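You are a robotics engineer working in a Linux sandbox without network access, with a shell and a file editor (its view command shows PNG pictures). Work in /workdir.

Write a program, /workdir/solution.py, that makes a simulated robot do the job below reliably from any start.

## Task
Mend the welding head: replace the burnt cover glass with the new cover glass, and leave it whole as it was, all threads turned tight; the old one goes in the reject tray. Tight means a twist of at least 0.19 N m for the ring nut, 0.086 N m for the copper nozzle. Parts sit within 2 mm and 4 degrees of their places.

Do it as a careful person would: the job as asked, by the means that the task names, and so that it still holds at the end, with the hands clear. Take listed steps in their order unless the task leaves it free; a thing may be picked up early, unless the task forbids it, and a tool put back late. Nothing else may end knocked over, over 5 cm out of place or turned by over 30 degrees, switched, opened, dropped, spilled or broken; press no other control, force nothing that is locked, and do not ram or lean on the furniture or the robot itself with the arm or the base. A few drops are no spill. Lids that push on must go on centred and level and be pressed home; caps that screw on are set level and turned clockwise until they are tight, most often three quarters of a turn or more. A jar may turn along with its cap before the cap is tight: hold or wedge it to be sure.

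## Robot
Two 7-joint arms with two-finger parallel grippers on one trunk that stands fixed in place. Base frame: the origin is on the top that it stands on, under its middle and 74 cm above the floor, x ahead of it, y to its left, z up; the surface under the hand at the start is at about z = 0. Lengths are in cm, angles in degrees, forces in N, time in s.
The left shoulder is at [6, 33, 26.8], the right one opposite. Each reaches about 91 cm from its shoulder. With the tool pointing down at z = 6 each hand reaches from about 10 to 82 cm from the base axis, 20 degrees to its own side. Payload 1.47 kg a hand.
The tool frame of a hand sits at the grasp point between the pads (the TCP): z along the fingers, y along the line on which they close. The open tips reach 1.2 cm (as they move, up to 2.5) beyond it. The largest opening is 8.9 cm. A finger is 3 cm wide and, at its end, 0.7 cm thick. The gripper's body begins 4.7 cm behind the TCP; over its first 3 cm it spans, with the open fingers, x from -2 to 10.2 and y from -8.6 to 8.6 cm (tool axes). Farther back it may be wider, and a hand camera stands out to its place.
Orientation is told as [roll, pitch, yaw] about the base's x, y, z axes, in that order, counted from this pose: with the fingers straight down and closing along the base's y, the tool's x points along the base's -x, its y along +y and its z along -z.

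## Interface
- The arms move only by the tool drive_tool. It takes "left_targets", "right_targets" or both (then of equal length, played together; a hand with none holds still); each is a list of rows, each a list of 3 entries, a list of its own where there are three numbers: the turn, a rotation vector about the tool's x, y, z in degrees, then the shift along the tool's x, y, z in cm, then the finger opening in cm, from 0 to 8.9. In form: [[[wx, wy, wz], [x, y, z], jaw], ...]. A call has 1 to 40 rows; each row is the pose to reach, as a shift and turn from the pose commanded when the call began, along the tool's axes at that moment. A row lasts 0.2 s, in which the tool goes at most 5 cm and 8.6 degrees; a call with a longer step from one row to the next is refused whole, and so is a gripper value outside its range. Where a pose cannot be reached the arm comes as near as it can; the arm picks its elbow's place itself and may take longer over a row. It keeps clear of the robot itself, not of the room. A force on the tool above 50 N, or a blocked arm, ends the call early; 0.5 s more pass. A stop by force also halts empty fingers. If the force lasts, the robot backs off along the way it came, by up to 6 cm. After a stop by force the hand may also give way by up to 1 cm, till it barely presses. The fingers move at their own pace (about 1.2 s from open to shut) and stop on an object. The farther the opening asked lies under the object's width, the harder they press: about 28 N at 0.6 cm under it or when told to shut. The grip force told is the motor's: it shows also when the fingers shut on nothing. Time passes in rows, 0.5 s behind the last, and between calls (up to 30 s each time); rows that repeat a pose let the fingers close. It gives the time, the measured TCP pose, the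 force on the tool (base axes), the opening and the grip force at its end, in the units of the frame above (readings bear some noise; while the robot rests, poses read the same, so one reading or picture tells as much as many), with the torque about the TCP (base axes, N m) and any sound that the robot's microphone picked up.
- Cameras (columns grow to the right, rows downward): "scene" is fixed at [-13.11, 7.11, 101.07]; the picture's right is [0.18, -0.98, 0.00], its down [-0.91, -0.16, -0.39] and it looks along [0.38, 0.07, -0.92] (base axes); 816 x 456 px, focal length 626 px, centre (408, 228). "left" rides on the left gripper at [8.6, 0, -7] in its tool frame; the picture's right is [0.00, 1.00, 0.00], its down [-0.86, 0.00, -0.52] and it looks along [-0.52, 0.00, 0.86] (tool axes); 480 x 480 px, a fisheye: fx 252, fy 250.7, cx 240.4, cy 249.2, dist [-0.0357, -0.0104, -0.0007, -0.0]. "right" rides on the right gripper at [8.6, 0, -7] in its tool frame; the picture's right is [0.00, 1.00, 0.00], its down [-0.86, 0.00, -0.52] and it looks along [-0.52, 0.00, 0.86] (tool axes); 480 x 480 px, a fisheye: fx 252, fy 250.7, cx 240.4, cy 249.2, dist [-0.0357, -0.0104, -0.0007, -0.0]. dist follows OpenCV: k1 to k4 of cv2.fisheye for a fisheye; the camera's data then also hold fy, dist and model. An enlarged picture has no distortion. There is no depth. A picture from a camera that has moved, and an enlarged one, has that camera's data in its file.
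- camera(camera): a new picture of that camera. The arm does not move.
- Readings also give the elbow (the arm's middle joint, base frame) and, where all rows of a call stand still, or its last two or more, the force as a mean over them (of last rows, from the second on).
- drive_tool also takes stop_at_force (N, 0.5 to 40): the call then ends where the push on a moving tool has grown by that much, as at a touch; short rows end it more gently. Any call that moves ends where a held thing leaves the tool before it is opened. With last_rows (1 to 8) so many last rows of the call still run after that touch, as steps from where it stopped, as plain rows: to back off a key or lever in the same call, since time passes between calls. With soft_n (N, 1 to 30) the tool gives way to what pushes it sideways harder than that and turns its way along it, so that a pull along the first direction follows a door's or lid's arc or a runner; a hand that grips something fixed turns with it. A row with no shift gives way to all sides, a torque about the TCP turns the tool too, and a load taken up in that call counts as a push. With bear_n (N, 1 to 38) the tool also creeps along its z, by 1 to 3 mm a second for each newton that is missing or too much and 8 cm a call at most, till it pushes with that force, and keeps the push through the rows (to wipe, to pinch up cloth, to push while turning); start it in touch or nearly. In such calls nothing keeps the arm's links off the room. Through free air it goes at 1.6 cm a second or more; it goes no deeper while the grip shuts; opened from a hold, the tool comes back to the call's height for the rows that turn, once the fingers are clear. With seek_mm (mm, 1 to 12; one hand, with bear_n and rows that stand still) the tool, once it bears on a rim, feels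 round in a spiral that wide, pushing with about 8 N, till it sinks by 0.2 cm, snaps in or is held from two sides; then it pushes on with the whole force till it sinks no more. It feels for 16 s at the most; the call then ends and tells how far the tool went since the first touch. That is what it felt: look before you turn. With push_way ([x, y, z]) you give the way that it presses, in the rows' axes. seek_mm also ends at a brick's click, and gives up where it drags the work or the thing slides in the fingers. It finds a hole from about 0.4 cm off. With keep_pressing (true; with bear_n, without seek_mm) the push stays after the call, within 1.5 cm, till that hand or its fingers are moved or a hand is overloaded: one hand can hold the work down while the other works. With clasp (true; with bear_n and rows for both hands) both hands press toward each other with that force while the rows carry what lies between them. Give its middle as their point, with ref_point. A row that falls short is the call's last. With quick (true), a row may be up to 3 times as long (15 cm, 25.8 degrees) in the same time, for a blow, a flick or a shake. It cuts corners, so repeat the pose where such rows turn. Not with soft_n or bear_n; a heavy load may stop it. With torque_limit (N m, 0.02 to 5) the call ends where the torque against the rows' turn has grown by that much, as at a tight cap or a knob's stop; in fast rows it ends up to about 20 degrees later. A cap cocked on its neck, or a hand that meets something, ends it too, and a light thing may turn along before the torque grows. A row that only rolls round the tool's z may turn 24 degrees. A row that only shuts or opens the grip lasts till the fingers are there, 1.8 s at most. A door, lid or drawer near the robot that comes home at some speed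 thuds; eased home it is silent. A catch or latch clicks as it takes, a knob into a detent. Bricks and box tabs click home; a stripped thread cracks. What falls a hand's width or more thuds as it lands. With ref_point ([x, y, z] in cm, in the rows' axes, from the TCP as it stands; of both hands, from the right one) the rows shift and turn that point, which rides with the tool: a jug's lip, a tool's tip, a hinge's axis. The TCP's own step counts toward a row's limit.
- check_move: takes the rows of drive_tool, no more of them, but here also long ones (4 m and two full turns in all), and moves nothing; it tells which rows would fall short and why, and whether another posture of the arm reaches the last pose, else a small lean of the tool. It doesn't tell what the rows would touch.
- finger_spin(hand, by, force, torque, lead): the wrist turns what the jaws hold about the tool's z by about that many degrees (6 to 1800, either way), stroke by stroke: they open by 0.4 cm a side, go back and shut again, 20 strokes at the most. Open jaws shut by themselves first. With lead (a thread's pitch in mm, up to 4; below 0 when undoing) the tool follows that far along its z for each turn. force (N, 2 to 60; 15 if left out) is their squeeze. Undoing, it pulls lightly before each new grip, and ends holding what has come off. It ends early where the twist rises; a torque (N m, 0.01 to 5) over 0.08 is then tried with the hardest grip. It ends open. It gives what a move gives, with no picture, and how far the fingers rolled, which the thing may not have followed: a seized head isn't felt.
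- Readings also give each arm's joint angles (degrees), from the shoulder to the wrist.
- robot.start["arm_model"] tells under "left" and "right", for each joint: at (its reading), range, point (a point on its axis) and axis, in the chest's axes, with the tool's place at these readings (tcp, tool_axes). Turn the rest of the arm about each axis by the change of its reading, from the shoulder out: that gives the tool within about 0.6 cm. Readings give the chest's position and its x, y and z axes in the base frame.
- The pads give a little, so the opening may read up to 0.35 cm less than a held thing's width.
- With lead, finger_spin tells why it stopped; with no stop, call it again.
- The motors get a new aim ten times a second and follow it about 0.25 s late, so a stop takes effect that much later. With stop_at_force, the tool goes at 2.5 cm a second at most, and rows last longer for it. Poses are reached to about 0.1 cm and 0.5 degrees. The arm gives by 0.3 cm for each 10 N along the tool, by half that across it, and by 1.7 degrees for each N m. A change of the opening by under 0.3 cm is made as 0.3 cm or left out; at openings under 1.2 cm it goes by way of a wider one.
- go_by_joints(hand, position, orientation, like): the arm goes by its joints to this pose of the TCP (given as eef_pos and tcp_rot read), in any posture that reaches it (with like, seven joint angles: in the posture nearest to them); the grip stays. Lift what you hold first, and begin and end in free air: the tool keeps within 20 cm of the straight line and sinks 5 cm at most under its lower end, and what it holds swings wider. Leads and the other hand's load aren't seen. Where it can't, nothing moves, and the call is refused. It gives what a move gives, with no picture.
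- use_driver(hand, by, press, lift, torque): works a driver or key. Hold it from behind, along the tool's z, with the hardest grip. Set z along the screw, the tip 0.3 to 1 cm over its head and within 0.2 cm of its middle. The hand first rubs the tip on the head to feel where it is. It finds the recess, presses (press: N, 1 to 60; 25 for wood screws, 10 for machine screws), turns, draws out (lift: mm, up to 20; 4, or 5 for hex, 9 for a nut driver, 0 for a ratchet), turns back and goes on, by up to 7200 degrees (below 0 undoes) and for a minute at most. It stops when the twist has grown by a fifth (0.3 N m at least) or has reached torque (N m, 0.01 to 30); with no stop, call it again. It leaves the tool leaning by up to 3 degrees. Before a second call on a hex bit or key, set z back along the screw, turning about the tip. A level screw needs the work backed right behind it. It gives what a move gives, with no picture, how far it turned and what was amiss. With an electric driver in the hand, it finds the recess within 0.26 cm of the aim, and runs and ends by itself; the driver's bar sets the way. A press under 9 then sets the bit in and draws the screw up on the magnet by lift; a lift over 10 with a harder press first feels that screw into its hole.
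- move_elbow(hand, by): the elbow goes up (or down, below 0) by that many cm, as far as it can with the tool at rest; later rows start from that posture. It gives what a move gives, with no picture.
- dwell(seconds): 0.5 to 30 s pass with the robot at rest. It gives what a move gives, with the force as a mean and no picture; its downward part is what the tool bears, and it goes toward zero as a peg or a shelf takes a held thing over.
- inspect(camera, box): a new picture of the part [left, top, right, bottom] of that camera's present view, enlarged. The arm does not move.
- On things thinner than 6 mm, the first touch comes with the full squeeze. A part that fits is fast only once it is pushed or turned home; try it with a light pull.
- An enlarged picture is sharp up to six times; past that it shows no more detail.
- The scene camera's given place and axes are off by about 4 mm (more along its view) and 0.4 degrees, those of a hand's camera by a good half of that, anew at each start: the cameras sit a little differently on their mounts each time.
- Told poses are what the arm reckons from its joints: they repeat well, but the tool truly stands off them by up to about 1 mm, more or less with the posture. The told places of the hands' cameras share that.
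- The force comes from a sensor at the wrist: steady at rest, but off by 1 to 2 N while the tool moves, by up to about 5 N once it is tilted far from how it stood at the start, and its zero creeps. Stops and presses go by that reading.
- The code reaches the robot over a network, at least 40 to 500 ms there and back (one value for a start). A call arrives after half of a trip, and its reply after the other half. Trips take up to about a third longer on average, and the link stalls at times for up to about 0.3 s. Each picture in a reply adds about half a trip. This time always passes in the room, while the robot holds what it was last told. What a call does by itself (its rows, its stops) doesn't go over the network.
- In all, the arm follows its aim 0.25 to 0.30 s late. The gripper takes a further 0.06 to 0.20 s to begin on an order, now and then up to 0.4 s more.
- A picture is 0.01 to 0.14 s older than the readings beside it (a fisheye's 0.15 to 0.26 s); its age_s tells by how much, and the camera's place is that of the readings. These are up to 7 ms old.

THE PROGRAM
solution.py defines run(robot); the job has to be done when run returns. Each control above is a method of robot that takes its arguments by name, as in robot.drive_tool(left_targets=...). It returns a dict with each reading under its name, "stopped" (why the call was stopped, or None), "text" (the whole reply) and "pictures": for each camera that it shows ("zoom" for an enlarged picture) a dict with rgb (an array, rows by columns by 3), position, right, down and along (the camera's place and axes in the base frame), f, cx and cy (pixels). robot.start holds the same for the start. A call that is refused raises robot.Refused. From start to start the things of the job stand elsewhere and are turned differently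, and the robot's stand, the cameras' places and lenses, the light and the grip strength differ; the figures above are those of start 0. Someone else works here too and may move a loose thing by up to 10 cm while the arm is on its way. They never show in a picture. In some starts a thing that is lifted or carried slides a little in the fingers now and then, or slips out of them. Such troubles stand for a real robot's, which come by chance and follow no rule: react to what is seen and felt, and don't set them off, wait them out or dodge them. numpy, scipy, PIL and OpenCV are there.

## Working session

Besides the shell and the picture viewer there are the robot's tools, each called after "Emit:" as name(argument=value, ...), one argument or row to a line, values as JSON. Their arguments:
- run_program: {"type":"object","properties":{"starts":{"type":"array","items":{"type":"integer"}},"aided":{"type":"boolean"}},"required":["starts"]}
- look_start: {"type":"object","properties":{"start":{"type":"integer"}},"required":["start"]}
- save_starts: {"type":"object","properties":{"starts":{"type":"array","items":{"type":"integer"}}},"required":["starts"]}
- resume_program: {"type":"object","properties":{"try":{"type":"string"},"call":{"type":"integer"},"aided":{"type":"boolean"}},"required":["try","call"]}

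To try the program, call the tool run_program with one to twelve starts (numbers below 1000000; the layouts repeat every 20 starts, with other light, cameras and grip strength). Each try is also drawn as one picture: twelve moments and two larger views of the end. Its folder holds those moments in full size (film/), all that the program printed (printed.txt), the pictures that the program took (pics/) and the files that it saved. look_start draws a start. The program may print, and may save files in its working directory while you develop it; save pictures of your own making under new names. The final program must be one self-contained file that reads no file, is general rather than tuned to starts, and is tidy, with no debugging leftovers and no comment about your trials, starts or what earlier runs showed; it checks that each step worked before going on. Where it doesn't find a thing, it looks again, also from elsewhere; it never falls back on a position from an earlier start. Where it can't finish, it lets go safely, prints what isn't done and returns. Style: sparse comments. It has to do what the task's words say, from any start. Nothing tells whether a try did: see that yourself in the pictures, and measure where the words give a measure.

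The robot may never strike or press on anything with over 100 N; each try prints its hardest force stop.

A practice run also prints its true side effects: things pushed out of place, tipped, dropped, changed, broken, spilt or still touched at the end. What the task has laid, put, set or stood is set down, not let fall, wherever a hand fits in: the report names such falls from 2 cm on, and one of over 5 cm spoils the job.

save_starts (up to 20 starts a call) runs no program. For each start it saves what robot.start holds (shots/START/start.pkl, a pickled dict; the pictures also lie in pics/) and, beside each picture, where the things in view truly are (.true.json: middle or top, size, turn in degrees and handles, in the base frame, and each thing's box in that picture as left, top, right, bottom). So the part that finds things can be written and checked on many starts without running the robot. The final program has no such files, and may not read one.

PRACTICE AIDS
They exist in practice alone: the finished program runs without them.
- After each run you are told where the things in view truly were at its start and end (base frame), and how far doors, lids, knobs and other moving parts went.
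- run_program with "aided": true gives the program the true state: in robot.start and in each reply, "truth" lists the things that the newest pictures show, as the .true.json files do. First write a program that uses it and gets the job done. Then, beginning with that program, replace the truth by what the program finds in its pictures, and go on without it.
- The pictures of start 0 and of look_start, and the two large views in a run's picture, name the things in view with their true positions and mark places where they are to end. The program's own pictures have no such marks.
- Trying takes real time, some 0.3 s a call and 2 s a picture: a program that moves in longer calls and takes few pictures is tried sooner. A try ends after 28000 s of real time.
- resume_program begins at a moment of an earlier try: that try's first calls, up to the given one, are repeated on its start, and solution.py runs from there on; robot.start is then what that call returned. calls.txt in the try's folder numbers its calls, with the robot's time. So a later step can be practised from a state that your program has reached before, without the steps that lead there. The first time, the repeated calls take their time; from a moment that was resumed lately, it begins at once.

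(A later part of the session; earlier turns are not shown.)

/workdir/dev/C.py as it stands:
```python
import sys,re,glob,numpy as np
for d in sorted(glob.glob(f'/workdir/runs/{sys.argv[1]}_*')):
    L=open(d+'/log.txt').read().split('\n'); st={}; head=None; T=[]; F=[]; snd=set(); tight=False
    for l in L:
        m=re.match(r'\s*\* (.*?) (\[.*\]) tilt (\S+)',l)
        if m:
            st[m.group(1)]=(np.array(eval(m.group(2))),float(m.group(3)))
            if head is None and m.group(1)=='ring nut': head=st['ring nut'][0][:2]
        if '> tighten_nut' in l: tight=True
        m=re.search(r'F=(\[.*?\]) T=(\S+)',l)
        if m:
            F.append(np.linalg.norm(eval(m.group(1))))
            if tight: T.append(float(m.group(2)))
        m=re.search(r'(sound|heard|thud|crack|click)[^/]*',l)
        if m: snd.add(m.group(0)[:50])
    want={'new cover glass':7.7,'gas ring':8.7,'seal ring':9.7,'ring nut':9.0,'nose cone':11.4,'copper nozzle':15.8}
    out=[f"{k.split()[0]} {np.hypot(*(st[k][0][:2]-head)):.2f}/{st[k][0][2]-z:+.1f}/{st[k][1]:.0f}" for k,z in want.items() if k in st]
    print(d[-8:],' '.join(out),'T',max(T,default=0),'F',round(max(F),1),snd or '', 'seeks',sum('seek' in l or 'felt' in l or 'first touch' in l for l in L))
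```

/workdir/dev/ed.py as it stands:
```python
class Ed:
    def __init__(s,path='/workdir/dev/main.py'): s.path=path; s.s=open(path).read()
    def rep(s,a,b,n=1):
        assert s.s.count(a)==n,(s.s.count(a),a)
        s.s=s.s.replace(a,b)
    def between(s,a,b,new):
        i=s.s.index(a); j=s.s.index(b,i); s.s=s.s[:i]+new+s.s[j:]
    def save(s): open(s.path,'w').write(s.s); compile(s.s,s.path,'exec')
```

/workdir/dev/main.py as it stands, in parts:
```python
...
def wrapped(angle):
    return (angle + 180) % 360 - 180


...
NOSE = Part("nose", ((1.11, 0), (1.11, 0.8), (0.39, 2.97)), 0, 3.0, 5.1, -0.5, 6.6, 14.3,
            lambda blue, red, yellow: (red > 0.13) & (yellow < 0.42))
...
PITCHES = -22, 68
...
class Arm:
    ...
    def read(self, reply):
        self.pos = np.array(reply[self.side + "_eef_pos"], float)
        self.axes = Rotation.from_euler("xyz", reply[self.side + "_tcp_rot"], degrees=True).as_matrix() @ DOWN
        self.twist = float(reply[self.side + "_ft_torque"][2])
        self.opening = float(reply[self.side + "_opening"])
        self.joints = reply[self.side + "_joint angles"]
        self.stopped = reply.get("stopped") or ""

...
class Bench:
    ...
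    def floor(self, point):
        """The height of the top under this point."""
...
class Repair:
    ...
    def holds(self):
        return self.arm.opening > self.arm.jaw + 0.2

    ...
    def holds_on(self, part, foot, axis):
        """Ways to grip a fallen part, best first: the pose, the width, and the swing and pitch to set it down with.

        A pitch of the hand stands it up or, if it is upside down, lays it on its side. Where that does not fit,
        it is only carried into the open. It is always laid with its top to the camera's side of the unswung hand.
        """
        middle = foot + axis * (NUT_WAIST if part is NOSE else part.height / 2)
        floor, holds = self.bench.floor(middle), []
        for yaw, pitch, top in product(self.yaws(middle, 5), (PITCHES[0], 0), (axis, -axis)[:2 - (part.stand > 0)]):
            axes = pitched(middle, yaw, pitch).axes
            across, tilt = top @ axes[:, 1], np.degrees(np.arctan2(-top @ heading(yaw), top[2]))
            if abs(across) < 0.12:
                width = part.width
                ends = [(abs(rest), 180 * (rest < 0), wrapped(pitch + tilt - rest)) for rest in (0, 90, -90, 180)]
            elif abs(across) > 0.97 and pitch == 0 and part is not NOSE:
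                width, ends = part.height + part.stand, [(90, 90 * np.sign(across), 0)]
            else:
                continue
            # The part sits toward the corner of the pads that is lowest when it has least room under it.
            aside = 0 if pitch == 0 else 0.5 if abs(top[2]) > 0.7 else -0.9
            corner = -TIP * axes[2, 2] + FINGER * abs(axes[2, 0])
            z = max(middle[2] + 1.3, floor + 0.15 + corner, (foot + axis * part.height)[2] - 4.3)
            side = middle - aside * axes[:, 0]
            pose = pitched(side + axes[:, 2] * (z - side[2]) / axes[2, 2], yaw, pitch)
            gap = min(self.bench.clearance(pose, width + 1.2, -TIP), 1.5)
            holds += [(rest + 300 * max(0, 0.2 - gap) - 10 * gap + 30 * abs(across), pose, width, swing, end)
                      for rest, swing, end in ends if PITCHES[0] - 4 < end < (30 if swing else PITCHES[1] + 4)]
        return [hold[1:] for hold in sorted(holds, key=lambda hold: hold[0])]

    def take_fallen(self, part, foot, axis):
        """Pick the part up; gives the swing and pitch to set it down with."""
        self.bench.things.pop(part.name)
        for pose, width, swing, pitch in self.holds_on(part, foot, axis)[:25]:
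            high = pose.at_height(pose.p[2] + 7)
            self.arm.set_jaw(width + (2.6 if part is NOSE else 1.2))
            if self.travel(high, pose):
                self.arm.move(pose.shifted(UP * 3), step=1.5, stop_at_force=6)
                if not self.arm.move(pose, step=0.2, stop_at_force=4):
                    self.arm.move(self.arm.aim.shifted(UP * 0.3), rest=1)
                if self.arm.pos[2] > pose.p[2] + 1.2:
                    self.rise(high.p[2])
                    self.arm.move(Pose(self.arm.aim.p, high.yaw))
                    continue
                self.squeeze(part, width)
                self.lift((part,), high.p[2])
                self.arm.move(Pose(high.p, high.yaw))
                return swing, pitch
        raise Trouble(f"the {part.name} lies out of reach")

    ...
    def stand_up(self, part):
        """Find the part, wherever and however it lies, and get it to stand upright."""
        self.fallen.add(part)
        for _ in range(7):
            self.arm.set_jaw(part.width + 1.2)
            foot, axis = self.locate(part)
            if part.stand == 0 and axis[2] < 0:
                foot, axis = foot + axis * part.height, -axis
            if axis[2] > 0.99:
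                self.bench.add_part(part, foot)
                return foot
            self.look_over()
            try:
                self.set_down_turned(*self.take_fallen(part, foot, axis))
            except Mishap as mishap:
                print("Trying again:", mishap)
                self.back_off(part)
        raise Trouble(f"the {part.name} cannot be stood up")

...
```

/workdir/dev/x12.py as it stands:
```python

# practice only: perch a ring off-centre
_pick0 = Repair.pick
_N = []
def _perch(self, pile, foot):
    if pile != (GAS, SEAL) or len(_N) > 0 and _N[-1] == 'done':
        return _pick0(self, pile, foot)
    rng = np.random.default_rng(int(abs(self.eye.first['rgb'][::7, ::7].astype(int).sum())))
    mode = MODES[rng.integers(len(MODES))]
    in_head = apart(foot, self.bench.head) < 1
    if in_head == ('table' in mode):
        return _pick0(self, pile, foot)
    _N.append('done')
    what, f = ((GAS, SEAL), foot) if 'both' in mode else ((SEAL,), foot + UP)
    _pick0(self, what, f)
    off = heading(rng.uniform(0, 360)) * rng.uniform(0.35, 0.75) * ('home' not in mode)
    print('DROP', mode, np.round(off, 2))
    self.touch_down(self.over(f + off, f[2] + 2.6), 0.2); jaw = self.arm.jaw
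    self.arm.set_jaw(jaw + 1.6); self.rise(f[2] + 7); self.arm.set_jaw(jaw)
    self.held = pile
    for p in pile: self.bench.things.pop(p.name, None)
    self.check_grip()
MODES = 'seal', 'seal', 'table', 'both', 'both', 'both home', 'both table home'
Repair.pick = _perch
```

```bash
cd /workdir && python3 dev/C.py 053; for s in 9 14 15 18 19; do echo "=== $s"; awk '/PRINT DROP/{p=1} p' runs/053_start$s/log.txt | grep -v "^    \[" | grep -v "^> hover\|traces\|^> touch\|^< touch\|^> is_bare\|^< is_bare\|^> leave\|locate\|close_in\|stand_up\|back_off\|look_over\|lose" | cut -c1-130 | head -24; done
```

```text
_start10 new 0.00/+0.0/0 gas 0.10/+0.0/0 seal 0.10/+0.0/0 ring 0.00/+0.0/0 nose 0.10/+0.0/0 copper 0.10/+0.0/0 T 0.3 F 16.4  seeks 1
_start11 new 0.00/+0.0/0 gas 0.10/+0.0/0 seal 0.10/+0.0/0 ring 0.00/+0.0/0 nose 0.10/+0.0/0 copper 0.10/+0.0/0 T 0.35 F 3.6  seeks 0
_start12 new 0.00/+0.0/0 gas 0.00/+0.0/0 seal 0.00/+0.0/0 ring 0.00/+0.0/0 nose 0.00/+0.0/0 copper 0.00/+0.0/0 T 0.3 F 3.0  seeks 0
_start13 new 0.00/+0.0/0 gas 0.00/+0.0/0 seal 0.00/+0.0/0 ring 0.00/+0.0/0 nose 0.00/+0.0/0 copper 0.00/+0.0/0 T 0.32 F 3.0  seeks 0
_start14 new 0.00/+0.0/0 gas 0.00/+0.0/0 seal 0.00/+0.0/0 ring 0.00/+0.0/0 nose 0.00/+0.0/0 copper 0.00/+0.0/0 T 0.33 F 3.6  seeks 1
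_start15 new 0.00/+0.0/0 gas 0.10/+0.0/0 seal 0.14/+0.0/0 ring 0.00/+0.0/0 nose 0.10/+0.0/0 copper 0.10/+0.0/0 T 0.32 F 6.4  seeks 1
_start16 new 0.00/+0.0/0 gas 0.10/+0.0/0 seal 0.10/+0.0/0 ring 0.00/+0.0/0 nose 0.10/+0.0/0 copper 0.10/+0.0/0 T 0.34 F 9.4  seeks 0
_start17 new 0.00/+0.0/0 gas 0.10/+0.0/0 seal 0.14/+0.0/0 ring 0.00/+0.0/0 nose 0.10/+0.0/0 copper 0.10/+0.0/0 T 0.31 F 10.6  seeks 1
_start18 new 0.00/+0.0/0 gas 0.10/+0.0/0 seal 0.10/+0.0/0 ring 0.00/+0.0/0 nose 0.10/+0.0/0 copper 0.10/+0.0/0 T 0.3 F 3.2 {'heard: thud '} seeks 1
_start19 new 0.00/+0.0/0 gas 0.10/+0.0/0 seal 0.10/+0.0/0 ring 0.00/+0.0/0 nose 0.10/+0.0/0 copper 0.10/+0.0/0 T 0.28 F 3.8  seeks 0
_start20 new 0.00/+0.0/0 gas 0.00/+0.0/0 seal 0.10/+0.0/0 ring 0.00/+0.0/0 nose 0.00/+0.0/0 copper 0.00/+0.0/0 T 0.29 F 3.8  seeks 0
3_start9 new 0.00/+0.0/0 gas 0.00/+0.0/0 seal 0.00/+0.0/0 ring 0.00/+0.0/0 nose 0.00/+0.0/0 copper 0.00/+0.0/0 T 0.31 F 3.1  seeks 0
=== 9
PRINT DROP seal [-0.32 -0.3   0.  ]
        * seal ring [26.5, 9.5, 14.4] tilt 0 yaw -90.0
        * seal ring [26.6, 9.6, 10.9] tilt 0 yaw -90.0
        * seal ring [26.6, 9.6, 10.3] tilt 0 yaw -90.0
        * seal ring [27.0, 10.0, 9.7] tilt 0 yaw -87.0
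PRINT Trying again: the gas ring slipped out of the fingers
> examine (seal ring, [26.86  9.61  9.95])
      standing seal ring ([27.01  9.95  9.5 ])
< examine  = ([27.01  9.95  9.5 ], [0. 0. 1.])
> pick ((gas ring, seal ring), [27.01  9.95  8.5 ])
        * gas ring [27.0, 10.0, 14.4] tilt 0 yaw -90.0
        * seal ring [27.0, 10.0, 15.4] tilt 0 yaw -87.0
> lay_aside ()
        * gas ring [27.0, -22.0, 10.5] tilt 0 yaw -90.0
        * seal ring [27.0, -22.0, 11.5] tilt 0 yaw -87.0
> set_down ([ 27.  -22.    0.6])
        * gas ring [27.0, -22.0, 2.1] tilt 0 yaw -90.0
        * seal ring [27.0, -22.0, 3.0] tilt 0 yaw -87.0
        * gas ring [27.0, -22.0, 0.8] tilt 0 yaw -90.0
        * seal ring [27.0, -22.0, 1.8] tilt 0 yaw -87.0
      standing seal ring ([ 26.97 -21.99   1.6 ])
> bring ((burnt glass), g)
      standing burnt glass ([26.99  9.97  6.9 ])
> pick ((burnt glass), [26.99  9.97  6.9 ])
=== 14
PRINT DROP both [ 0.03 -0.48  0.  ]
        * gas ring [12.0, 19.4, 14.5] tilt 0 yaw -90.0
        * seal ring [12.0, 19.4, 15.5] tilt 0 yaw -90.0
        * gas ring [12.0, 19.4, 10.0] tilt 0 yaw -90.0
        * seal ring [12.0, 19.4, 11.0] tilt 0 yaw -90.0
        * gas ring [12.0, 19.4, 9.3] tilt 0 yaw -90.0
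        * seal ring [12.0, 19.4, 10.3] tilt 0 yaw -90.0
        * gas ring [12.0, 19.6, 9.2] tilt 14 yaw -89.0
        * seal ring [12.0, 19.8, 10.2] tilt 14 yaw -88.0
        * gas ring [12.0, 19.8, 9.2] tilt 21 yaw -88.0
        * seal ring [12.0, 20.1, 10.0] tilt 21 yaw -86.0
PRINT Trying again: the gas ring slipped out of the fingers
> examine (seal ring, [14.3  20.83  6.8 ])
      standing seal ring ([12.26 20.19  9.5 ])
      standing seal ring ()
      anyhow seal ring 0.085 ([11.92 20.37 10.46], [ 0.44 -0.46 -0.77])
< examine  = ([11.92 20.37 10.46], [ 0.44 -0.46 -0.77])
> take_fallen (seal ring, [11.92 20.37 10.46], [ 0.44 -0.46 -0.77])
        * gas ring [12.1, 20.0, 9.1] tilt 14 yaw -90.0
        * seal ring [12.0, 20.2, 10.1] tilt 15 yaw -87.0
        * burnt cover glass [12.1, 20.0, 7.8] tilt 3 yaw -91.0
        * gas ring [12.2, 20.0, 16.1] tilt 14 yaw -90.0
        * seal ring [12.0, 20.2, 17.0] tilt 15 yaw -87.0
        * burnt cover glass [12.0, 20.0, 7.7] tilt 0 yaw -91.0
=== 15
PRINT DROP seal [-0.54  0.45  0.  ]
        * seal ring [26.3, 10.3, 14.4] tilt 0 yaw -90.0
        * seal ring [26.3, 10.3, 11.0] tilt 0 yaw -90.0
        * seal ring [26.3, 10.3, 10.3] tilt 0 yaw -90.0
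PRINT Trying again: the gas ring slipped out of the fingers
> examine (seal ring, [26.45 10.19  9.95])
      standing seal ring ([26.29 10.27 10.1 ], [26.61 10.29  9.5 ])
      standing seal ring ([26.26 10.27 10.1 ], [26.42  9.99  9.5 ])
< examine  = ([26.26 10.27 10.1 ], [0. 0. 1.])
> bring ((seal ring), g)
> examine (seal ring, [26.45 10.26  9.95])
      standing seal ring ([26.26 10.24 10.1 ], [26.58 10.25  9.5 ])
      standing seal ring ([26.26 10.3  10.1 ], [26.42 10.02  9.5 ])
< examine  = ([26.26 10.3  10.1 ], [0. 0. 1.])
> pick ((seal ring), [26.26 10.3  10.1 ])
        * seal ring [26.3, 10.3, 15.1] tilt 0 yaw -90.0
> lay_aside ()
        * seal ring [25.0, -2.0, 10.5] tilt 0 yaw -90.0
> set_down ([25.  -2.   0.6])
        * seal ring [25.0, -2.0, 2.0] tilt 0 yaw -90.0
        * seal ring [25.0, -1.9, 0.8] tilt 0 yaw -90.0
      standing seal ring ([24.99 -1.97  0.6 ])
> bring ((gas ring), g)
> examine (gas ring, [ 24.71 -34.35   1.5 ])
=== 18
PRINT DROP both [-0.51  0.25  0.  ]
        * gas ring [16.5, 20.2, 14.5] tilt 0 yaw -91.0
        * seal ring [16.5, 20.2, 15.4] tilt 0 yaw -90.0
        * gas ring [16.5, 20.2, 10.0] tilt 0 yaw -91.0
        * seal ring [16.5, 20.2, 10.9] tilt 0 yaw -90.0
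        * gas ring [16.6, 20.3, 9.3] tilt 0 yaw -91.0
        * seal ring [16.5, 20.3, 10.3] tilt 0 yaw -90.0
        * gas ring [16.9, 20.1, 9.2] tilt 20 yaw -95.0
        * seal ring [17.2, 19.9, 10.0] tilt 20 yaw -98.0
PRINT Trying again: the gas ring slipped out of the fingers
> examine (seal ring, [17.33 19.81  9.95])
      standing seal ring ()
      standing seal ring ([17.38 20.    9.5 ])
      anyhow seal ring 0.024 ([17.36 19.77 10.64], [-0.31  0.16 -0.94])
< examine  = ([17.36 19.77 10.64], [-0.31  0.16 -0.94])
> take_fallen (seal ring, [17.36 19.77 10.64], [-0.31  0.16 -0.94])
        * gas ring [16.8, 20.0, 9.2] tilt 19 yaw -96.0
        * seal ring [17.1, 19.9, 10.1] tilt 19 yaw -99.0
        * burnt cover glass [17.0, 20.0, 7.7] tilt 1 yaw -89.0
        * gas ring [16.8, 20.0, 16.2] tilt 19 yaw -96.0
        * seal ring [17.1, 19.8, 17.1] tilt 19 yaw -99.0
        * burnt cover glass [17.0, 20.0, 7.7] tilt 0 yaw -88.0
        * gas ring [16.8, 19.9, 16.2] tilt 19 yaw -96.0
< take_fallen  = (0, 69.45)
=== 19
PRINT DROP seal [ 0.08 -0.59  0.  ]
        * seal ring [32.0, 19.3, 14.5] tilt 0 yaw -90.0
        * seal ring [31.9, 19.3, 10.9] tilt 0 yaw -90.0
        * seal ring [31.9, 19.3, 10.3] tilt 0 yaw -90.0
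PRINT Trying again: the gas ring slipped out of the fingers
> examine (seal ring, [34.06 19.3   6.8 ])
      standing seal ring ([31.87 19.31 10.1 ])
      standing seal ring ()
      anyhow seal ring 0.075 ([31.86 19.38 10.7 ], [ 0.11 -0.09 -0.99])
< examine  = ([31.86 19.38 10.7 ], [ 0.11 -0.09 -0.99])
> take_fallen (seal ring, [31.86 19.38 10.7 ], [ 0.11 -0.09 -0.99])
        * gas ring [31.9, 19.8, 8.8] tilt 5 yaw -90.0
        * seal ring [31.9, 19.7, 10.3] tilt 10 yaw -80.0
        * burnt cover glass [32.0, 19.9, 7.8] tilt 5 yaw -89.0
        * gas ring [31.6, 19.7, 15.6] tilt 4 yaw -90.0
        * seal ring [31.7, 19.6, 17.1] tilt 9 yaw -80.0
        * burnt cover glass [32.0, 20.0, 7.7] tilt 0 yaw -89.0
        * gas ring [32.5, 18.9, 15.7] tilt 22 yaw -91.0
        * seal ring [32.2, 19.2, 17.1] tilt 31 yaw -83.0
< take_fallen  = (0, 60.07)
> set_down_turned (0, 60.07)
        * seal ring [32.1, 19.2, 17.1] tilt 31 yaw -83.0
        * gas ring [32.4, 18.9, 15.7] tilt 22 yaw -91.0
        * gas ring [32.5, 18.9, 15.7] tilt 22 yaw -91.0
```

```bash
cd /workdir && python3 - <<'EOF'
exec(open('dev/ed.py').read()); e=Ed()
e.rep('''            if part.stand == 0 and axis[2] < 0:
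''','''            # A glass has no upside, and a ring that lies on another part hides the spigot that would tell.
            if axis[2] < -0.5 and (part.stand == 0 or foot[2] > self.bench.floor(foot) + 2.2):
''')
e.save()
EOF
grep -n "def stand_up" -A 22 dev/main.py; cat dev/main.py dev/dbg.py dev/x12.py > solution.py; python3 -m py_compile solution.py; rm -rf __pycache__
```

```text
1084:    def stand_up(self, part):
1085-        """Find the part, wherever and however it lies, and get it to stand upright."""
1086-        self.fallen.add(part)
1087-        for _ in range(7):
1088-            self.arm.set_jaw(part.width + 1.2)
1089-            foot, axis = self.locate(part)
1090-            # A glass has no upside, and a ring that lies on another part hides the spigot that would tell.
1091-            if axis[2] < -0.5 and (part.stand == 0 or foot[2] > self.bench.floor(foot) + 2.2):
1092-                foot, axis = foot + axis * part.height, -axis
1093-            if axis[2] > 0.99:
1094-                self.bench.add_part(part, foot)
1095-                return foot
1096-            self.look_over()
1097-            try:
1098-                self.set_down_turned(*self.take_fallen(part, foot, axis))
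1099-            except Mishap as mishap:
1100-                print("Trying again:", mishap)
1101-                self.back_off(part)
1102-        raise Trouble(f"the {part.name} cannot be stood up")
1103-
1104-    # ---- the whole job
1105-
1106-    def bring(self, pile, put):
```

Emit:
run_program(
  starts=[14,18,19,2,0,21,22,23],
  aided=true,
)

```text
start 14: the program ran to its end; ended at 195 s after 172 calls; force stops 0; side effects: none; picture: runs/054_start14/film.png
truly, at the start (base frame, cm): new cover glass middle [4.6, 10.3, 0.8], turned 76.0 degrees; nose cone middle [12.0, 20.0, 11.4], turned -90.0 degrees; spatter shield middle [12.0, 20.0, 13.9], turned -90.0 degrees; ring nut middle [12.0, 20.0, 9.0], turned -90.0 degrees; copper nozzle middle [12.0, 20.0, 15.8], turned -90.0 degrees; reject tray top [12.6, 0.5, 0.4], turned -90.0 degrees; leaflet middle [38.3, 17.9, 13.3], turned -94.0 degrees; bench bin middle [43.0, 78.0, 4.3], turned -93.0 degrees; bench bin middle [43.0, 62.0, 4.3], turned -90.0 degrees
truly, at the end (base frame, cm): new cover glass middle [4.6, 10.3, 0.8], turned 76.0 degrees; gas ring middle [12.0, 19.8, 9.1], turned -87.0 degrees; seal ring middle [12.0, 20.1, 10.0], turned -86.0 degrees; nose cone middle [15.0, -12.0, 3.8], turned -90.0 degrees; spatter shield middle [15.0, -12.0, 6.3], turned -90.0 degrees; ring nut middle [15.1, -12.0, 2.3], turned -135.0 degrees; copper nozzle middle [15.0, -12.0, 8.1], turned -90.0 degrees; burnt cover glass middle [12.0, 20.0, 7.7], turned -90.0 degrees; reject tray top [12.6, 0.5, 0.4], turned -90.0 degrees; leaflet middle [38.3, 17.9, 13.3], turned -94.0 degrees; reject tray middle [12.6, 0.5, 1.3], turned -90.0 degrees
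DROP both [ 0.03 -0.48  0.  ]
Trying again: the gas ring slipped out of the fingers
Stopped: the seal ring lies out of reach. Not done: take the rings out; put the burnt glass in the tray; fit the new glass; put the rings back; screw the nose on tight; see that the burnt glass is still in the tray
t 195.1 calls 172

start 18: the program ran to its end; ended at 465 s after 305 calls; force stops 0; side effects: none; picture: runs/054_start18/film.png
truly, at the start (base frame, cm): new cover glass middle [3.5, -7.9, 0.8], turned -82.0 degrees; nose cone middle [17.0, 20.0, 11.4], turned -90.0 degrees; spatter shield middle [17.0, 20.0, 13.9], turned -90.0 degrees; ring nut middle [17.0, 20.0, 9.0], turned -90.0 degrees; copper nozzle middle [17.0, 20.0, 15.8], turned -90.0 degrees; reject tray top [27.8, -10.0, 0.4], turned -79.0 degrees; leaflet middle [41.2, 27.2, 13.3], turned -80.0 degrees; bench bin middle [48.0, 62.0, 4.3], turned -90.0 degrees; reject tray middle [27.8, -10.0, 1.3], turned -79.0 degrees
truly, at the end (base frame, cm): nose cone middle [17.0, 20.0, 11.4], turned -90.0 degrees; spatter shield middle [17.0, 20.0, 13.9], turned -90.0 degrees; ring nut middle [17.0, 20.0, 9.0], turned -48.0 degrees; copper nozzle middle [17.0, 20.0, 15.8], turned -90.0 degrees; burnt cover glass middle [28.1, -10.2, 1.2], turned -92.0 degrees; reject tray top [27.8, -9.9, 0.4], turned -79.0 degrees; reject tray middle [27.8, -9.9, 1.3], turned -79.0 degrees; leaflet middle [41.2, 27.2, 13.3], turned -80.0 degrees
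DROP both [-0.51  0.25  0.  ]
Trying again: the gas ring slipped out of the fingers
The cover glass is replaced and the ring nut is tight.
t 464.6 calls 305

start 19: the program ran to its end; ended at 338 s after 244 calls; force stops 0; side effects: none; picture: runs/054_start19/film.png
truly, at the start (base frame, cm): new cover glass middle [37.2, -2.9, 0.8], turned -74.0 degrees; nose cone middle [32.0, 20.0, 11.4], turned -90.0 degrees; spatter shield middle [32.0, 20.0, 13.9], turned -90.0 degrees; ring nut middle [32.0, 20.0, 9.0], turned -90.0 degrees; copper nozzle middle [32.0, 20.0, 15.8], turned -90.0 degrees; reject tray top [38.6, -13.3, 0.4], turned -97.0 degrees; leaflet middle [54.8, 23.2, 13.3], turned -100.0 degrees; reject tray middle [38.6, -13.3, 1.3], turned -97.0 degrees
truly, at the end (base frame, cm): new cover glass middle [32.0, 20.0, 7.7], turned 15.0 degrees; nose cone middle [32.0, 20.0, 11.4], turned -90.0 degrees; spatter shield middle [32.0, 20.0, 13.9], turned -90.0 degrees; ring nut middle [32.0, 20.0, 9.0], turned -119.0 degrees; copper nozzle middle [32.0, 20.0, 15.8], turned -90.0 degrees; burnt cover glass middle [38.5, -13.4, 1.2], turned -90.0 degrees; reject tray top [38.6, -13.3, 0.4], turned -97.0 degrees; reject tray middle [38.6, -13.3, 1.3], turned -97.0 degrees
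DROP seal [ 0.08 -0.59  0.  ]
Trying again: the gas ring slipped out of the fingers
The cover glass is replaced and the ring nut is tight.
t 338.0 calls 244

start 2: the program ran to its end; ended at 322 s after 244 calls; force stops 0; side effects: none; picture: runs/054_start2/film.png
truly, at the start (base frame, cm): new cover glass middle [12.1, 0.9, 0.8], turned 85.0 degrees; nose cone middle [27.0, 25.0, 11.4], turned -90.0 degrees; spatter shield middle [27.0, 25.0, 13.9], turned -90.0 degrees; ring nut middle [27.0, 25.0, 9.0], turned -90.0 degrees; copper nozzle middle [27.0, 25.0, 15.8], turned -90.0 degrees; reject tray top [21.6, 7.5, 0.4], turned -84.0 degrees; leaflet middle [51.1, 30.2, 13.3], turned -71.0 degrees; reject tray middle [21.6, 7.5, 1.3], turned -84.0 degrees
truly, at the end (base frame, cm): new cover glass middle [27.0, 25.0, 7.7], turned -96.0 degrees; nose cone middle [27.0, 25.0, 11.4], turned -107.0 degrees; spatter shield middle [27.0, 25.0, 13.9], turned -107.0 degrees; ring nut middle [27.0, 25.0, 9.0], turned -132.0 degrees; copper nozzle middle [27.0, 25.0, 15.8], turned -107.0 degrees; burnt cover glass middle [21.6, 7.4, 1.2], turned -90.0 degrees; reject tray top [21.6, 7.5, 0.4], turned -84.0 degrees; reject tray middle [21.6, 7.5, 1.3], turned -84.0 degrees
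DROP both table home [-0.  0.  0.]
Trying again: the gas ring slipped out of the fingers
The cover glass is replaced and the ring nut is tight.
t 321.9 calls 244

start 0: the program ran to its end; ended at 322 s after 244 calls; force stops 0; side effects: none; picture: runs/054_start0/film.png
truly, at the start (base frame, cm): new cover glass middle [27.6, -2.0, 0.8], turned -42.0 degrees; nose cone middle [22.0, 20.0, 11.4], turned -90.0 degrees; spatter shield middle [22.0, 20.0, 13.9], turned -90.0 degrees; ring nut middle [22.0, 20.0, 9.0], turned -90.0 degrees; copper nozzle middle [22.0, 20.0, 15.8], turned -90.0 degrees; reject tray top [16.8, -1.2, 0.4], turned -73.0 degrees; leaflet middle [44.4, 20.9, 13.3], turned -82.0 degrees; bench bin middle [53.0, 62.0, 4.3], turned -90.0 degrees; reject tray middle [16.8, -1.2, 1.3], turned -73.0 degrees
truly, at the end (base frame, cm): new cover glass middle [22.0, 20.0, 7.7], turned -43.0 degrees; nose cone middle [22.0, 20.0, 11.4], turned -90.0 degrees; spatter shield middle [22.0, 20.0, 13.9], turned -90.0 degrees; ring nut middle [22.0, 20.0, 9.0], turned -116.0 degrees; copper nozzle middle [22.0, 20.0, 15.8], turned -90.0 degrees; burnt cover glass middle [16.8, -1.0, 1.2], turned -45.0 degrees; reject tray top [16.8, -1.2, 0.4], turned -73.0 degrees; reject tray middle [16.8, -1.2, 1.3], turned -73.0 degrees; leaflet middle [44.4, 20.9, 13.3], turned -82.0 degrees
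DROP both [-0.24 -0.44  0.  ]
Trying again: the gas ring slipped out of the fingers
The cover glass is replaced and the ring nut is tight.
t 322.1 calls 244

start 21: the program ran to its end; ended at 367 s after 271 calls; force stops 0; side effects: none; picture: runs/054_start21/film.png
truly, at the start (base frame, cm): new cover glass middle [17.8, -18.8, 0.8], turned 64.0 degrees; nose cone middle [27.0, 10.0, 11.4], turned -90.0 degrees; spatter shield middle [27.0, 10.0, 13.9], turned -90.0 degrees; ring nut middle [27.0, 10.0, 9.0], turned -90.0 degrees; copper nozzle middle [27.0, 10.0, 15.8], turned -90.0 degrees; reject tray top [33.3, -10.7, 0.4], turned -154.0 degrees; leaflet middle [53.9, 11.2, 13.3], turned -97.0 degrees; reject tray middle [33.3, -10.7, 1.3], turned -154.0 degrees
truly, at the end (base frame, cm): new cover glass middle [27.0, 10.0, 7.7], turned 64.0 degrees; nose cone middle [26.9, 10.0, 11.4], turned -91.0 degrees; spatter shield middle [26.9, 10.0, 13.9], turned -91.0 degrees; ring nut middle [27.0, 10.0, 9.0], turned -118.0 degrees; copper nozzle middle [26.9, 10.0, 15.8], turned -91.0 degrees; burnt cover glass middle [33.3, -10.6, 1.2], turned -75.0 degrees; reject tray top [33.3, -10.6, 0.4], turned -154.0 degrees; reject tray middle [33.3, -10.6, 1.3], turned -154.0 degrees; leaflet middle [53.9, 11.2, 13.3], turned -97.0 degrees
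DROP both [-0.2 -0.5  0. ]
Trying again: the gas ring slipped out of the fingers
The cover glass is replaced and the ring nut is tight.
t 366.7 calls 271

start 22: the program ran to its end; ended at 491 s after 307 calls; force stops 0; side effects: none; picture: runs/054_start22/film.png
truly, at the start (base frame, cm): new cover glass middle [12.1, 0.9, 0.8], turned 85.0 degrees; nose cone middle [27.0, 25.0, 11.4], turned -90.0 degrees; spatter shield middle [27.0, 25.0, 13.9], turned -90.0 degrees; ring nut middle [27.0, 25.0, 9.0], turned -90.0 degrees; copper nozzle middle [27.0, 25.0, 15.8], turned -90.0 degrees; reject tray top [21.6, 7.5, 0.4], turned -84.0 degrees; leaflet middle [51.1, 30.2, 13.3], turned -71.0 degrees; reject tray middle [21.6, 7.5, 1.3], turned -84.0 degrees
truly, at the end (base frame, cm): new cover glass middle [27.0, 25.0, 7.7], turned -94.0 degrees; nose cone middle [27.0, 25.0, 11.4], turned -90.0 degrees; spatter shield middle [27.0, 25.0, 13.9], turned -90.0 degrees; ring nut middle [27.0, 25.0, 9.0], turned -115.0 degrees; copper nozzle middle [27.0, 25.0, 15.8], turned -90.0 degrees; burnt cover glass middle [21.6, 7.4, 1.2], turned -91.0 degrees; reject tray top [21.6, 7.5, 0.4], turned -84.0 degrees; reject tray middle [21.6, 7.5, 1.3], turned -84.0 degrees
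DROP seal [-0.65  0.29  0.  ]
Trying again: the gas ring slipped out of the fingers
The cover glass is replaced and the ring nut is tight.
t 491.1 calls 307

start 23: the program ran to its end; ended at 446 s after 271 calls; force stops 0; side effects: none; picture: runs/054_start23/film.png
truly, at the start (base frame, cm): new cover glass middle [32.3, -8.3, 0.8], turned -50.0 degrees; nose cone middle [27.0, 10.0, 11.4], turned -90.0 degrees; spatter shield middle [27.0, 10.0, 13.9], turned -90.0 degrees; ring nut middle [27.0, 10.0, 9.0], turned -90.0 degrees; copper nozzle middle [27.0, 10.0, 15.8], turned -90.0 degrees; reject tray top [13.9, 3.6, 0.4], turned 126.0 degrees; leaflet middle [53.7, 14.1, 13.3], turned -103.0 degrees
truly, at the end (base frame, cm): new cover glass middle [27.0, 10.0, 7.7], turned -6.0 degrees; nose cone middle [27.0, 10.0, 11.4], turned -91.0 degrees; spatter shield middle [27.0, 10.0, 13.9], turned -91.0 degrees; ring nut middle [27.0, 10.0, 9.0], turned -117.0 degrees; copper nozzle middle [27.0, 10.0, 15.8], turned -91.0 degrees; burnt cover glass middle [14.0, 3.5, 1.2], turned 120.0 degrees; reject tray top [14.0, 3.6, 0.4], turned 126.0 degrees; reject tray middle [14.0, 3.6, 1.3], turned 126.0 degrees
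DROP both [-0.4  -0.12  0.  ]
Trying again: the gas ring slipped out of the fingers
The cover glass is replaced and the ring nut is tight.
t 445.9 calls 271
```

```bash
cd /workdir && python3 dev/C.py 054; awk '/PRINT DROP/{p=1} p' runs/054_start14/log.txt | grep -v "^    \[.*p=" | cut -c1-230 | head -50 | tail -40
```

```text
4_start0 new 0.00/+0.0/0 gas 0.00/+0.0/0 seal 0.00/+0.0/0 ring 0.00/+0.0/0 nose 0.00/+0.0/0 copper 0.00/+0.0/0 T 0.29 F 3.3  seeks 0
_start14 new 12.20/-6.9/0 gas 0.20/+0.4/19 seal 0.10/+0.3/19 ring 32.15/-6.7/0 nose 32.14/-7.6/0 copper 32.14/-7.7/0 T 0 F 3.2  seeks 0
_start18 new 0.00/+0.0/0 gas 0.10/+0.0/0 seal 0.10/+0.0/0 ring 0.00/+0.0/0 nose 0.00/+0.0/0 copper 0.00/+0.0/0 T 0.32 F 3.7  seeks 0
_start19 new 0.00/+0.0/0 gas 0.00/+0.0/0 seal 0.10/+0.0/0 ring 0.00/+0.0/0 nose 0.00/+0.0/0 copper 0.00/+0.0/0 T 0.31 F 4.6  seeks 0
4_start2 new 0.00/+0.0/0 gas 0.00/+0.0/0 seal 0.10/+0.0/0 ring 0.00/+0.0/0 nose 0.00/+0.0/0 copper 0.00/+0.0/0 T 0.3 F 2.8  seeks 1
_start21 new 0.00/+0.0/0 gas 0.10/+0.0/0 seal 0.00/+0.0/0 ring 0.00/+0.0/0 nose 0.10/+0.0/0 copper 0.10/+0.0/0 T 0.31 F 3.0  seeks 0
_start22 new 0.00/+0.0/0 gas 0.10/+0.0/0 seal 0.10/+0.0/0 ring 0.00/+0.0/0 nose 0.00/+0.0/0 copper 0.00/+0.0/0 T 0.31 F 4.1  seeks 1
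_start23 new 0.00/+0.0/0 gas 0.00/+0.0/0 seal 0.00/+0.0/0 ring 0.00/+0.0/0 nose 0.00/+0.0/0 copper 0.00/+0.0/0 T 0.31 F 4.4  seeks 1
        * seal ring [12.0, 19.9, 10.2] tilt 13 yaw -87.0
        * gas ring [12.0, 19.8, 9.1] tilt 19 yaw -87.0
        * seal ring [12.0, 20.1, 10.0] tilt 19 yaw -86.0
> lose ((gas ring, seal ring))
PRINT Trying again: the gas ring slipped out of the fingers
> back_off (gas ring)
> close_in (seal ring)
> stand_up (seal ring)
> locate (seal ring)
    [129] camera 
> traces (view, seal ring)
< traces  = ([14.19 20.81  6.8 ], [14.24 20.79  6.8 ], [14.24 20.79  6.8 ], [14.28 20.84  6.8 ], [ 65.84 -11.92   1.5 ], [ 66.08 -11.83   1.5 ], [ 66.28 -12.07   1.5 ], [ 67.02 -12.47   1.1 ])
> examine (seal ring, [14.19 20.81  6.8 ])
> hover ([14.19 20.81  6.8 ], 12.30, 14.30, ())
    [132] inspect 
      standing seal ring ([12.25 20.14  9.5 ])
> hover ([13.89 20.56  6.8 ], 12.30, 14.30, (15.00))
    [135] inspect 
      standing seal ring ()
      anyhow seal ring 0.084 ([11.93 20.32 10.44], [ 0.42 -0.44 -0.79])
< examine  = ([11.93 20.32 10.44], [ 0.42 -0.44 -0.79])
< locate  = ([11.93 20.32 10.44], [ 0.42 -0.44 -0.79])
> look_over ()
    [138] camera 
> take_fallen (seal ring, [12.31 19.92  9.73], [-0.42  0.44  0.79])
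    [139] check: right hand would fall short: row 4, 5 (row 4: the arm would meet the other arm; short by 2.5 cm and 3.0 degrees; no clear posture reaches the last pos
    [140] check: right hand would fall short: row 8, 9 (row 8: the arm would meet the other arm; short by 2.9 cm and 0.0 degrees; no clear posture reaches the last pos
    [141] check: right hand would fall short: row 8, 9 (row 8: the arm would meet the other arm; short by 2.6 cm and 0.0 degrees; no clear posture reaches the last pos
    [142] check: right hand would fall short: row 11, 12 (row 11: the arm would meet the other arm; short by 2.7 cm and 0.0 degrees; no clear posture reaches the last 
    [143] check: right hand would fall short: row 4, 5 (row 4: the arm would meet the other arm; short by 3.2 cm and 5.0 degrees; no clear posture reaches the last pos
    [144] check: right hand would fall short: row 8, 9 (row 8: the arm would meet the other arm; short by 3.4 cm and 0.0 degrees; no clear posture reaches the last pos
    [145] check: right hand would fall short: row 11, 12 (row 11: the arm would meet the other arm; short by 3.3 cm and 0.0 degrees; no clear posture reaches the last 
    [146] check: right hand would fall short: row 11, 12 (row 11: the arm would meet the other arm; short by 3.2 cm and 0.0 degrees; no clear posture reaches the last 
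    [147] check: right hand would fall short: row 4, 5 (row 4: the arm would meet the other arm; short by 3.7 cm and 6.0 degrees; no clear posture reaches the last pos
    [148] check: right hand would fall short: row 8, 9 (row 8: the arm would meet the other arm; short by 4.4 cm and 0.0 degrees; no clear posture reaches the last pos
    [149] check: right hand would fall short: row 11, 12 (row 11: the arm would meet the other arm; short by 4.2 cm and 0.0 degrees; no clear posture reaches the last 
    [150] check: right hand would fall short: row 8, 9 (row 8: the arm would meet the other arm; short by 4.3 cm and 0.0 degrees; no clear posture reaches the last pos
    [151] check: right hand would fall short: row 4, 5 (row 4: the arm would meet the other arm; short by 4.3 cm and 8.0 degrees; no clear posture reaches the last pos
    [152] check: right hand would fall short: row 8, 9 (row 8: the arm would meet the other arm; short by 4.5 cm and 0.0 degrees; no clear posture reaches the last pos
    [153] check: right hand would fall short: row 11, 12 (row 11: the arm would meet the other arm; short by 4.5 cm and 0.0 degrees; no clear posture reaches the last 
```

```bash
cd /workdir && python3 - <<'EOF'
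exec(open('dev/ed.py').read()); e=Ed()
e.rep('''                width = part.width
                ends = [(abs(rest), 180 * (rest < 0), wrapped(pitch + tilt - rest)) for rest in (0, 90, -90, 180)]
            elif abs(across) > 0.97 and pitch == 0 and part is not NOSE:
                width, ends = part.height + part.stand, [(90, 90 * np.sign(across), 0)]
''','''                ends = [(abs(rest), 180 * (rest < 0), wrapped(pitch + tilt - rest)) for rest in (0, 90, -90, tilt)]
                rest, swing, end = min(way for way in ends if -26 < way[2] < (30 if way[1] else 72))
                width = part.width
            elif abs(across) > 0.97 and pitch == 0 and part is not NOSE:
                rest, swing, end, width = 90, 90 * np.sign(across), 0, part.height + part.stand
''')
e.rep('''            holds += [(rest + 300 * max(0, 0.2 - gap) - 10 * gap + 30 * abs(across), pose, width, swing, end)
                      for rest, swing, end in ends if PITCHES[0] - 4 < end < (30 if swing else PITCHES[1] + 4)]
''','''            holds.append((rest + 300 * max(0, 0.2 - gap) - 10 * gap + 30 * abs(across), pose, width, swing, end))
''')
e.rep('''self.holds_on(part, foot, axis)[:25]''','''self.holds_on(part, foot, axis)[:40]''')
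e.save()
EOF
grep -n "def holds_on" -A 30 dev/main.py
```

```text
1017:    def holds_on(self, part, foot, axis):
1018-        """Ways to grip a fallen part, best first: the pose, the width, and the swing and pitch to set it down with.
1019-
1020-        A pitch of the hand stands it up or, if it is upside down, lays it on its side. Where that does not fit,
1021-        it is only carried into the open. It is always laid with its top to the camera's side of the unswung hand.
1022-        """
1023-        middle = foot + axis * (NUT_WAIST if part is NOSE else part.height / 2)
1024-        floor, holds = self.bench.floor(middle), []
1025-        for yaw, pitch, top in product(self.yaws(middle, 5), (PITCHES[0], 0), (axis, -axis)[:2 - (part.stand > 0)]):
1026-            axes = pitched(middle, yaw, pitch).axes
1027-            across, tilt = top @ axes[:, 1], np.degrees(np.arctan2(-top @ heading(yaw), top[2]))
1028-            if abs(across) < 0.12:
1029-                ends = [(abs(rest), 180 * (rest < 0), wrapped(pitch + tilt - rest)) for rest in (0, 90, -90, tilt)]
1030-                rest, swing, end = min(way for way in ends if -26 < way[2] < (30 if way[1] else 72))
1031-                width = part.width
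1032-            elif abs(across) > 0.97 and pitch == 0 and part is not NOSE:
1033-                rest, swing, end, width = 90, 90 * np.sign(across), 0, part.height + part.stand
1034-            else:
1035-                continue
1036-            # The part sits toward the corner of the pads that is lowest when it has least room under it.
1037-            aside = 0 if pitch == 0 else 0.5 if abs(top[2]) > 0.7 else -0.9
1038-            corner = -TIP * axes[2, 2] + FINGER * abs(axes[2, 0])
1039-            z = max(middle[2] + 1.3, floor + 0.15 + corner, (foot + axis * part.height)[2] - 4.3)
1040-            side = middle - aside * axes[:, 0]
1041-            pose = pitched(side + axes[:, 2] * (z - side[2]) / axes[2, 2], yaw, pitch)
1042-            gap = min(self.bench.clearance(pose, width + 1.2, -TIP), 1.5)
1043-            holds.append((rest + 300 * max(0, 0.2 - gap) - 10 * gap + 30 * abs(across), pose, width, swing, end))
1044-        return [hold[1:] for hold in sorted(holds, key=lambda hold: hold[0])]
1045-
1046-    def take_fallen(self, part, foot, axis):
1047-        """Pick the part up; gives the swing and pitch to set it down with."""
```

```bash
cd /workdir && python3 - <<'EOF'
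exec(open('dev/ed.py').read()); e=Ed()
e.rep('''                rest, swing, end = min(way for way in ends if -26 < way[2] < (30 if way[1] else 72))
''','''                rest, swing, end = min((rest, swing, end) for rest, swing, end in ends
                                       if PITCHES[0] - 4 < end < (30 if swing else PITCHES[1] + 4))
''')
e.save()
EOF
cat dev/main.py dev/dbg.py dev/x12.py > solution.py; python3 -m py_compile solution.py; rm -rf __pycache__
```

```text
(no output)
```

Emit:
run_program(
  starts=[14,34,38,24],
  aided=true,
)

```text
start 14: the program ran to its end; ended at 471 s after 362 calls; force stops 9, the hardest at 100 N; side effects: none; picture: runs/055_start14/film.png
truly, at the start (base frame, cm): new cover glass middle [4.6, 10.3, 0.8], turned 76.0 degrees; nose cone middle [12.0, 20.0, 11.4], turned -90.0 degrees; spatter shield middle [12.0, 20.0, 13.9], turned -90.0 degrees; ring nut middle [12.0, 20.0, 9.0], turned -90.0 degrees; copper nozzle middle [12.0, 20.0, 15.8], turned -90.0 degrees; reject tray top [12.6, 0.5, 0.4], turned -90.0 degrees; leaflet middle [38.3, 17.9, 13.3], turned -94.0 degrees; bench bin middle [43.0, 78.0, 4.3], turned -93.0 degrees; bench bin middle [43.0, 62.0, 4.3], turned -90.0 degrees
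truly, at the end (base frame, cm): nose cone middle [12.0, 20.0, 11.4], turned -105.0 degrees; spatter shield middle [12.0, 20.0, 13.9], turned -105.0 degrees; ring nut middle [12.0, 20.0, 9.0], turned -137.0 degrees; copper nozzle middle [12.0, 20.0, 15.8], turned -105.0 degrees; burnt cover glass middle [12.8, 0.7, 1.2], turned 75.0 degrees; reject tray top [12.6, 0.5, 0.4], turned -90.0 degrees; leaflet middle [38.3, 17.9, 13.3], turned -94.0 degrees; reject tray middle [12.6, 0.5, 1.3], turned -90.0 degrees
DROP both [ 0.03 -0.48  0.  ]
Trying again: the gas ring slipped out of the fingers
The cover glass is replaced and the ring nut is tight.
t 471.2 calls 362

start 34: the program ran to its end; ended at 479 s after 401 calls; force stops 0; side effects: none; picture: runs/055_start34/film.png
truly, at the start (base frame, cm): new cover glass middle [4.6, 10.3, 0.8], turned 76.0 degrees; nose cone middle [12.0, 20.0, 11.4], turned -90.0 degrees; spatter shield middle [12.0, 20.0, 13.9], turned -90.0 degrees; ring nut middle [12.0, 20.0, 9.0], turned -90.0 degrees; copper nozzle middle [12.0, 20.0, 15.8], turned -90.0 degrees; reject tray top [12.6, 0.5, 0.4], turned -90.0 degrees; leaflet middle [38.3, 17.9, 13.3], turned -94.0 degrees; reject tray middle [12.6, 0.5, 1.3], turned -90.0 degrees
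truly, at the end (base frame, cm): nose cone middle [12.1, 20.0, 11.4], turned -105.0 degrees; spatter shield middle [12.1, 20.0, 13.9], turned -105.0 degrees; ring nut middle [12.0, 20.0, 9.0], turned -130.0 degrees; copper nozzle middle [12.1, 20.0, 15.8], turned -105.0 degrees; burnt cover glass middle [12.8, 0.6, 1.2], turned 75.0 degrees; reject tray top [12.6, 0.5, 0.4], turned -90.0 degrees; leaflet middle [38.3, 17.9, 13.3], turned -94.0 degrees; reject tray middle [12.6, 0.5, 1.3], turned -90.0 degrees
DROP both [-0.41  0.36  0.  ]
Trying again: the gas ring slipped out of the fingers
The cover glass is replaced and the ring nut is tight.
t 478.9 calls 401

start 38: the program ran to its end; ended at 465 s after 307 calls; force stops 0; side effects: none; picture: runs/055_start38/film.png
truly, at the start (base frame, cm): new cover glass middle [3.5, -7.9, 0.8], turned -82.0 degrees; nose cone middle [17.0, 20.0, 11.4], turned -90.0 degrees; spatter shield middle [17.0, 20.0, 13.9], turned -90.0 degrees; ring nut middle [17.0, 20.0, 9.0], turned -90.0 degrees; copper nozzle middle [17.0, 20.0, 15.8], turned -90.0 degrees; reject tray top [27.8, -10.0, 0.4], turned -79.0 degrees; leaflet middle [41.2, 27.1, 13.3], turned -80.0 degrees; bench bin middle [48.0, 62.0, 4.3], turned -90.0 degrees; reject tray middle [27.8, -10.0, 1.3], turned -79.0 degrees
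truly, at the end (base frame, cm): new cover glass middle [17.0, 20.0, 7.7], turned -161.0 degrees; nose cone middle [17.0, 20.0, 11.4], turned -91.0 degrees; spatter shield middle [17.0, 20.0, 13.9], turned -91.0 degrees; ring nut middle [17.0, 20.0, 9.0], turned -50.0 degrees; copper nozzle middle [17.1, 20.0, 15.8], turned -91.0 degrees; burnt cover glass middle [27.6, -10.2, 1.2], turned -92.0 degrees; reject tray top [27.8, -10.0, 0.4], turned -79.0 degrees; reject tray middle [27.8, -10.0, 1.3], turned -79.0 degrees; leaflet middle [41.2, 27.1, 13.3], turned -80.0 degrees
DROP both [-0.51  0.09  0.  ]
Trying again: the gas ring slipped out of the fingers
The cover glass is replaced and the ring nut is tight.
t 464.8 calls 307

start 24: the program ran to its end; ended at 380 s after 242 calls; force stops 0; side effects: none; picture: runs/055_start24/film.png
truly, at the start (base frame, cm): new cover glass middle [18.9, 13.5, 0.8], turned -150.0 degrees; nose cone middle [27.0, 25.0, 11.4], turned -90.0 degrees; spatter shield middle [27.0, 25.0, 13.9], turned -90.0 degrees; ring nut middle [27.0, 25.0, 9.0], turned -90.0 degrees; copper nozzle middle [27.0, 25.0, 15.8], turned -90.0 degrees; reject tray top [24.5, -0.7, 0.4], turned -75.0 degrees; leaflet middle [54.4, 28.8, 13.3], turned -94.0 degrees; reject tray middle [24.5, -0.7, 1.3], turned -75.0 degrees
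truly, at the end (base frame, cm): new cover glass middle [27.0, 25.0, 7.7], turned -148.0 degrees; nose cone middle [27.0, 25.0, 11.4], turned -90.0 degrees; spatter shield middle [27.0, 25.0, 13.9], turned -90.0 degrees; ring nut middle [27.0, 25.0, 9.0], turned -117.0 degrees; copper nozzle middle [27.0, 25.0, 15.8], turned -90.0 degrees; burnt cover glass middle [24.4, -0.6, 1.2], turned -90.0 degrees; reject tray top [24.5, -0.7, 0.4], turned -75.0 degrees; reject tray middle [24.5, -0.7, 1.3], turned -75.0 degrees
DROP both table home [-0.  0.  0.]
Trying again: the gas ring slipped out of the fingers
The cover glass is replaced and the ring nut is tight.
t 379.9 calls 242
```

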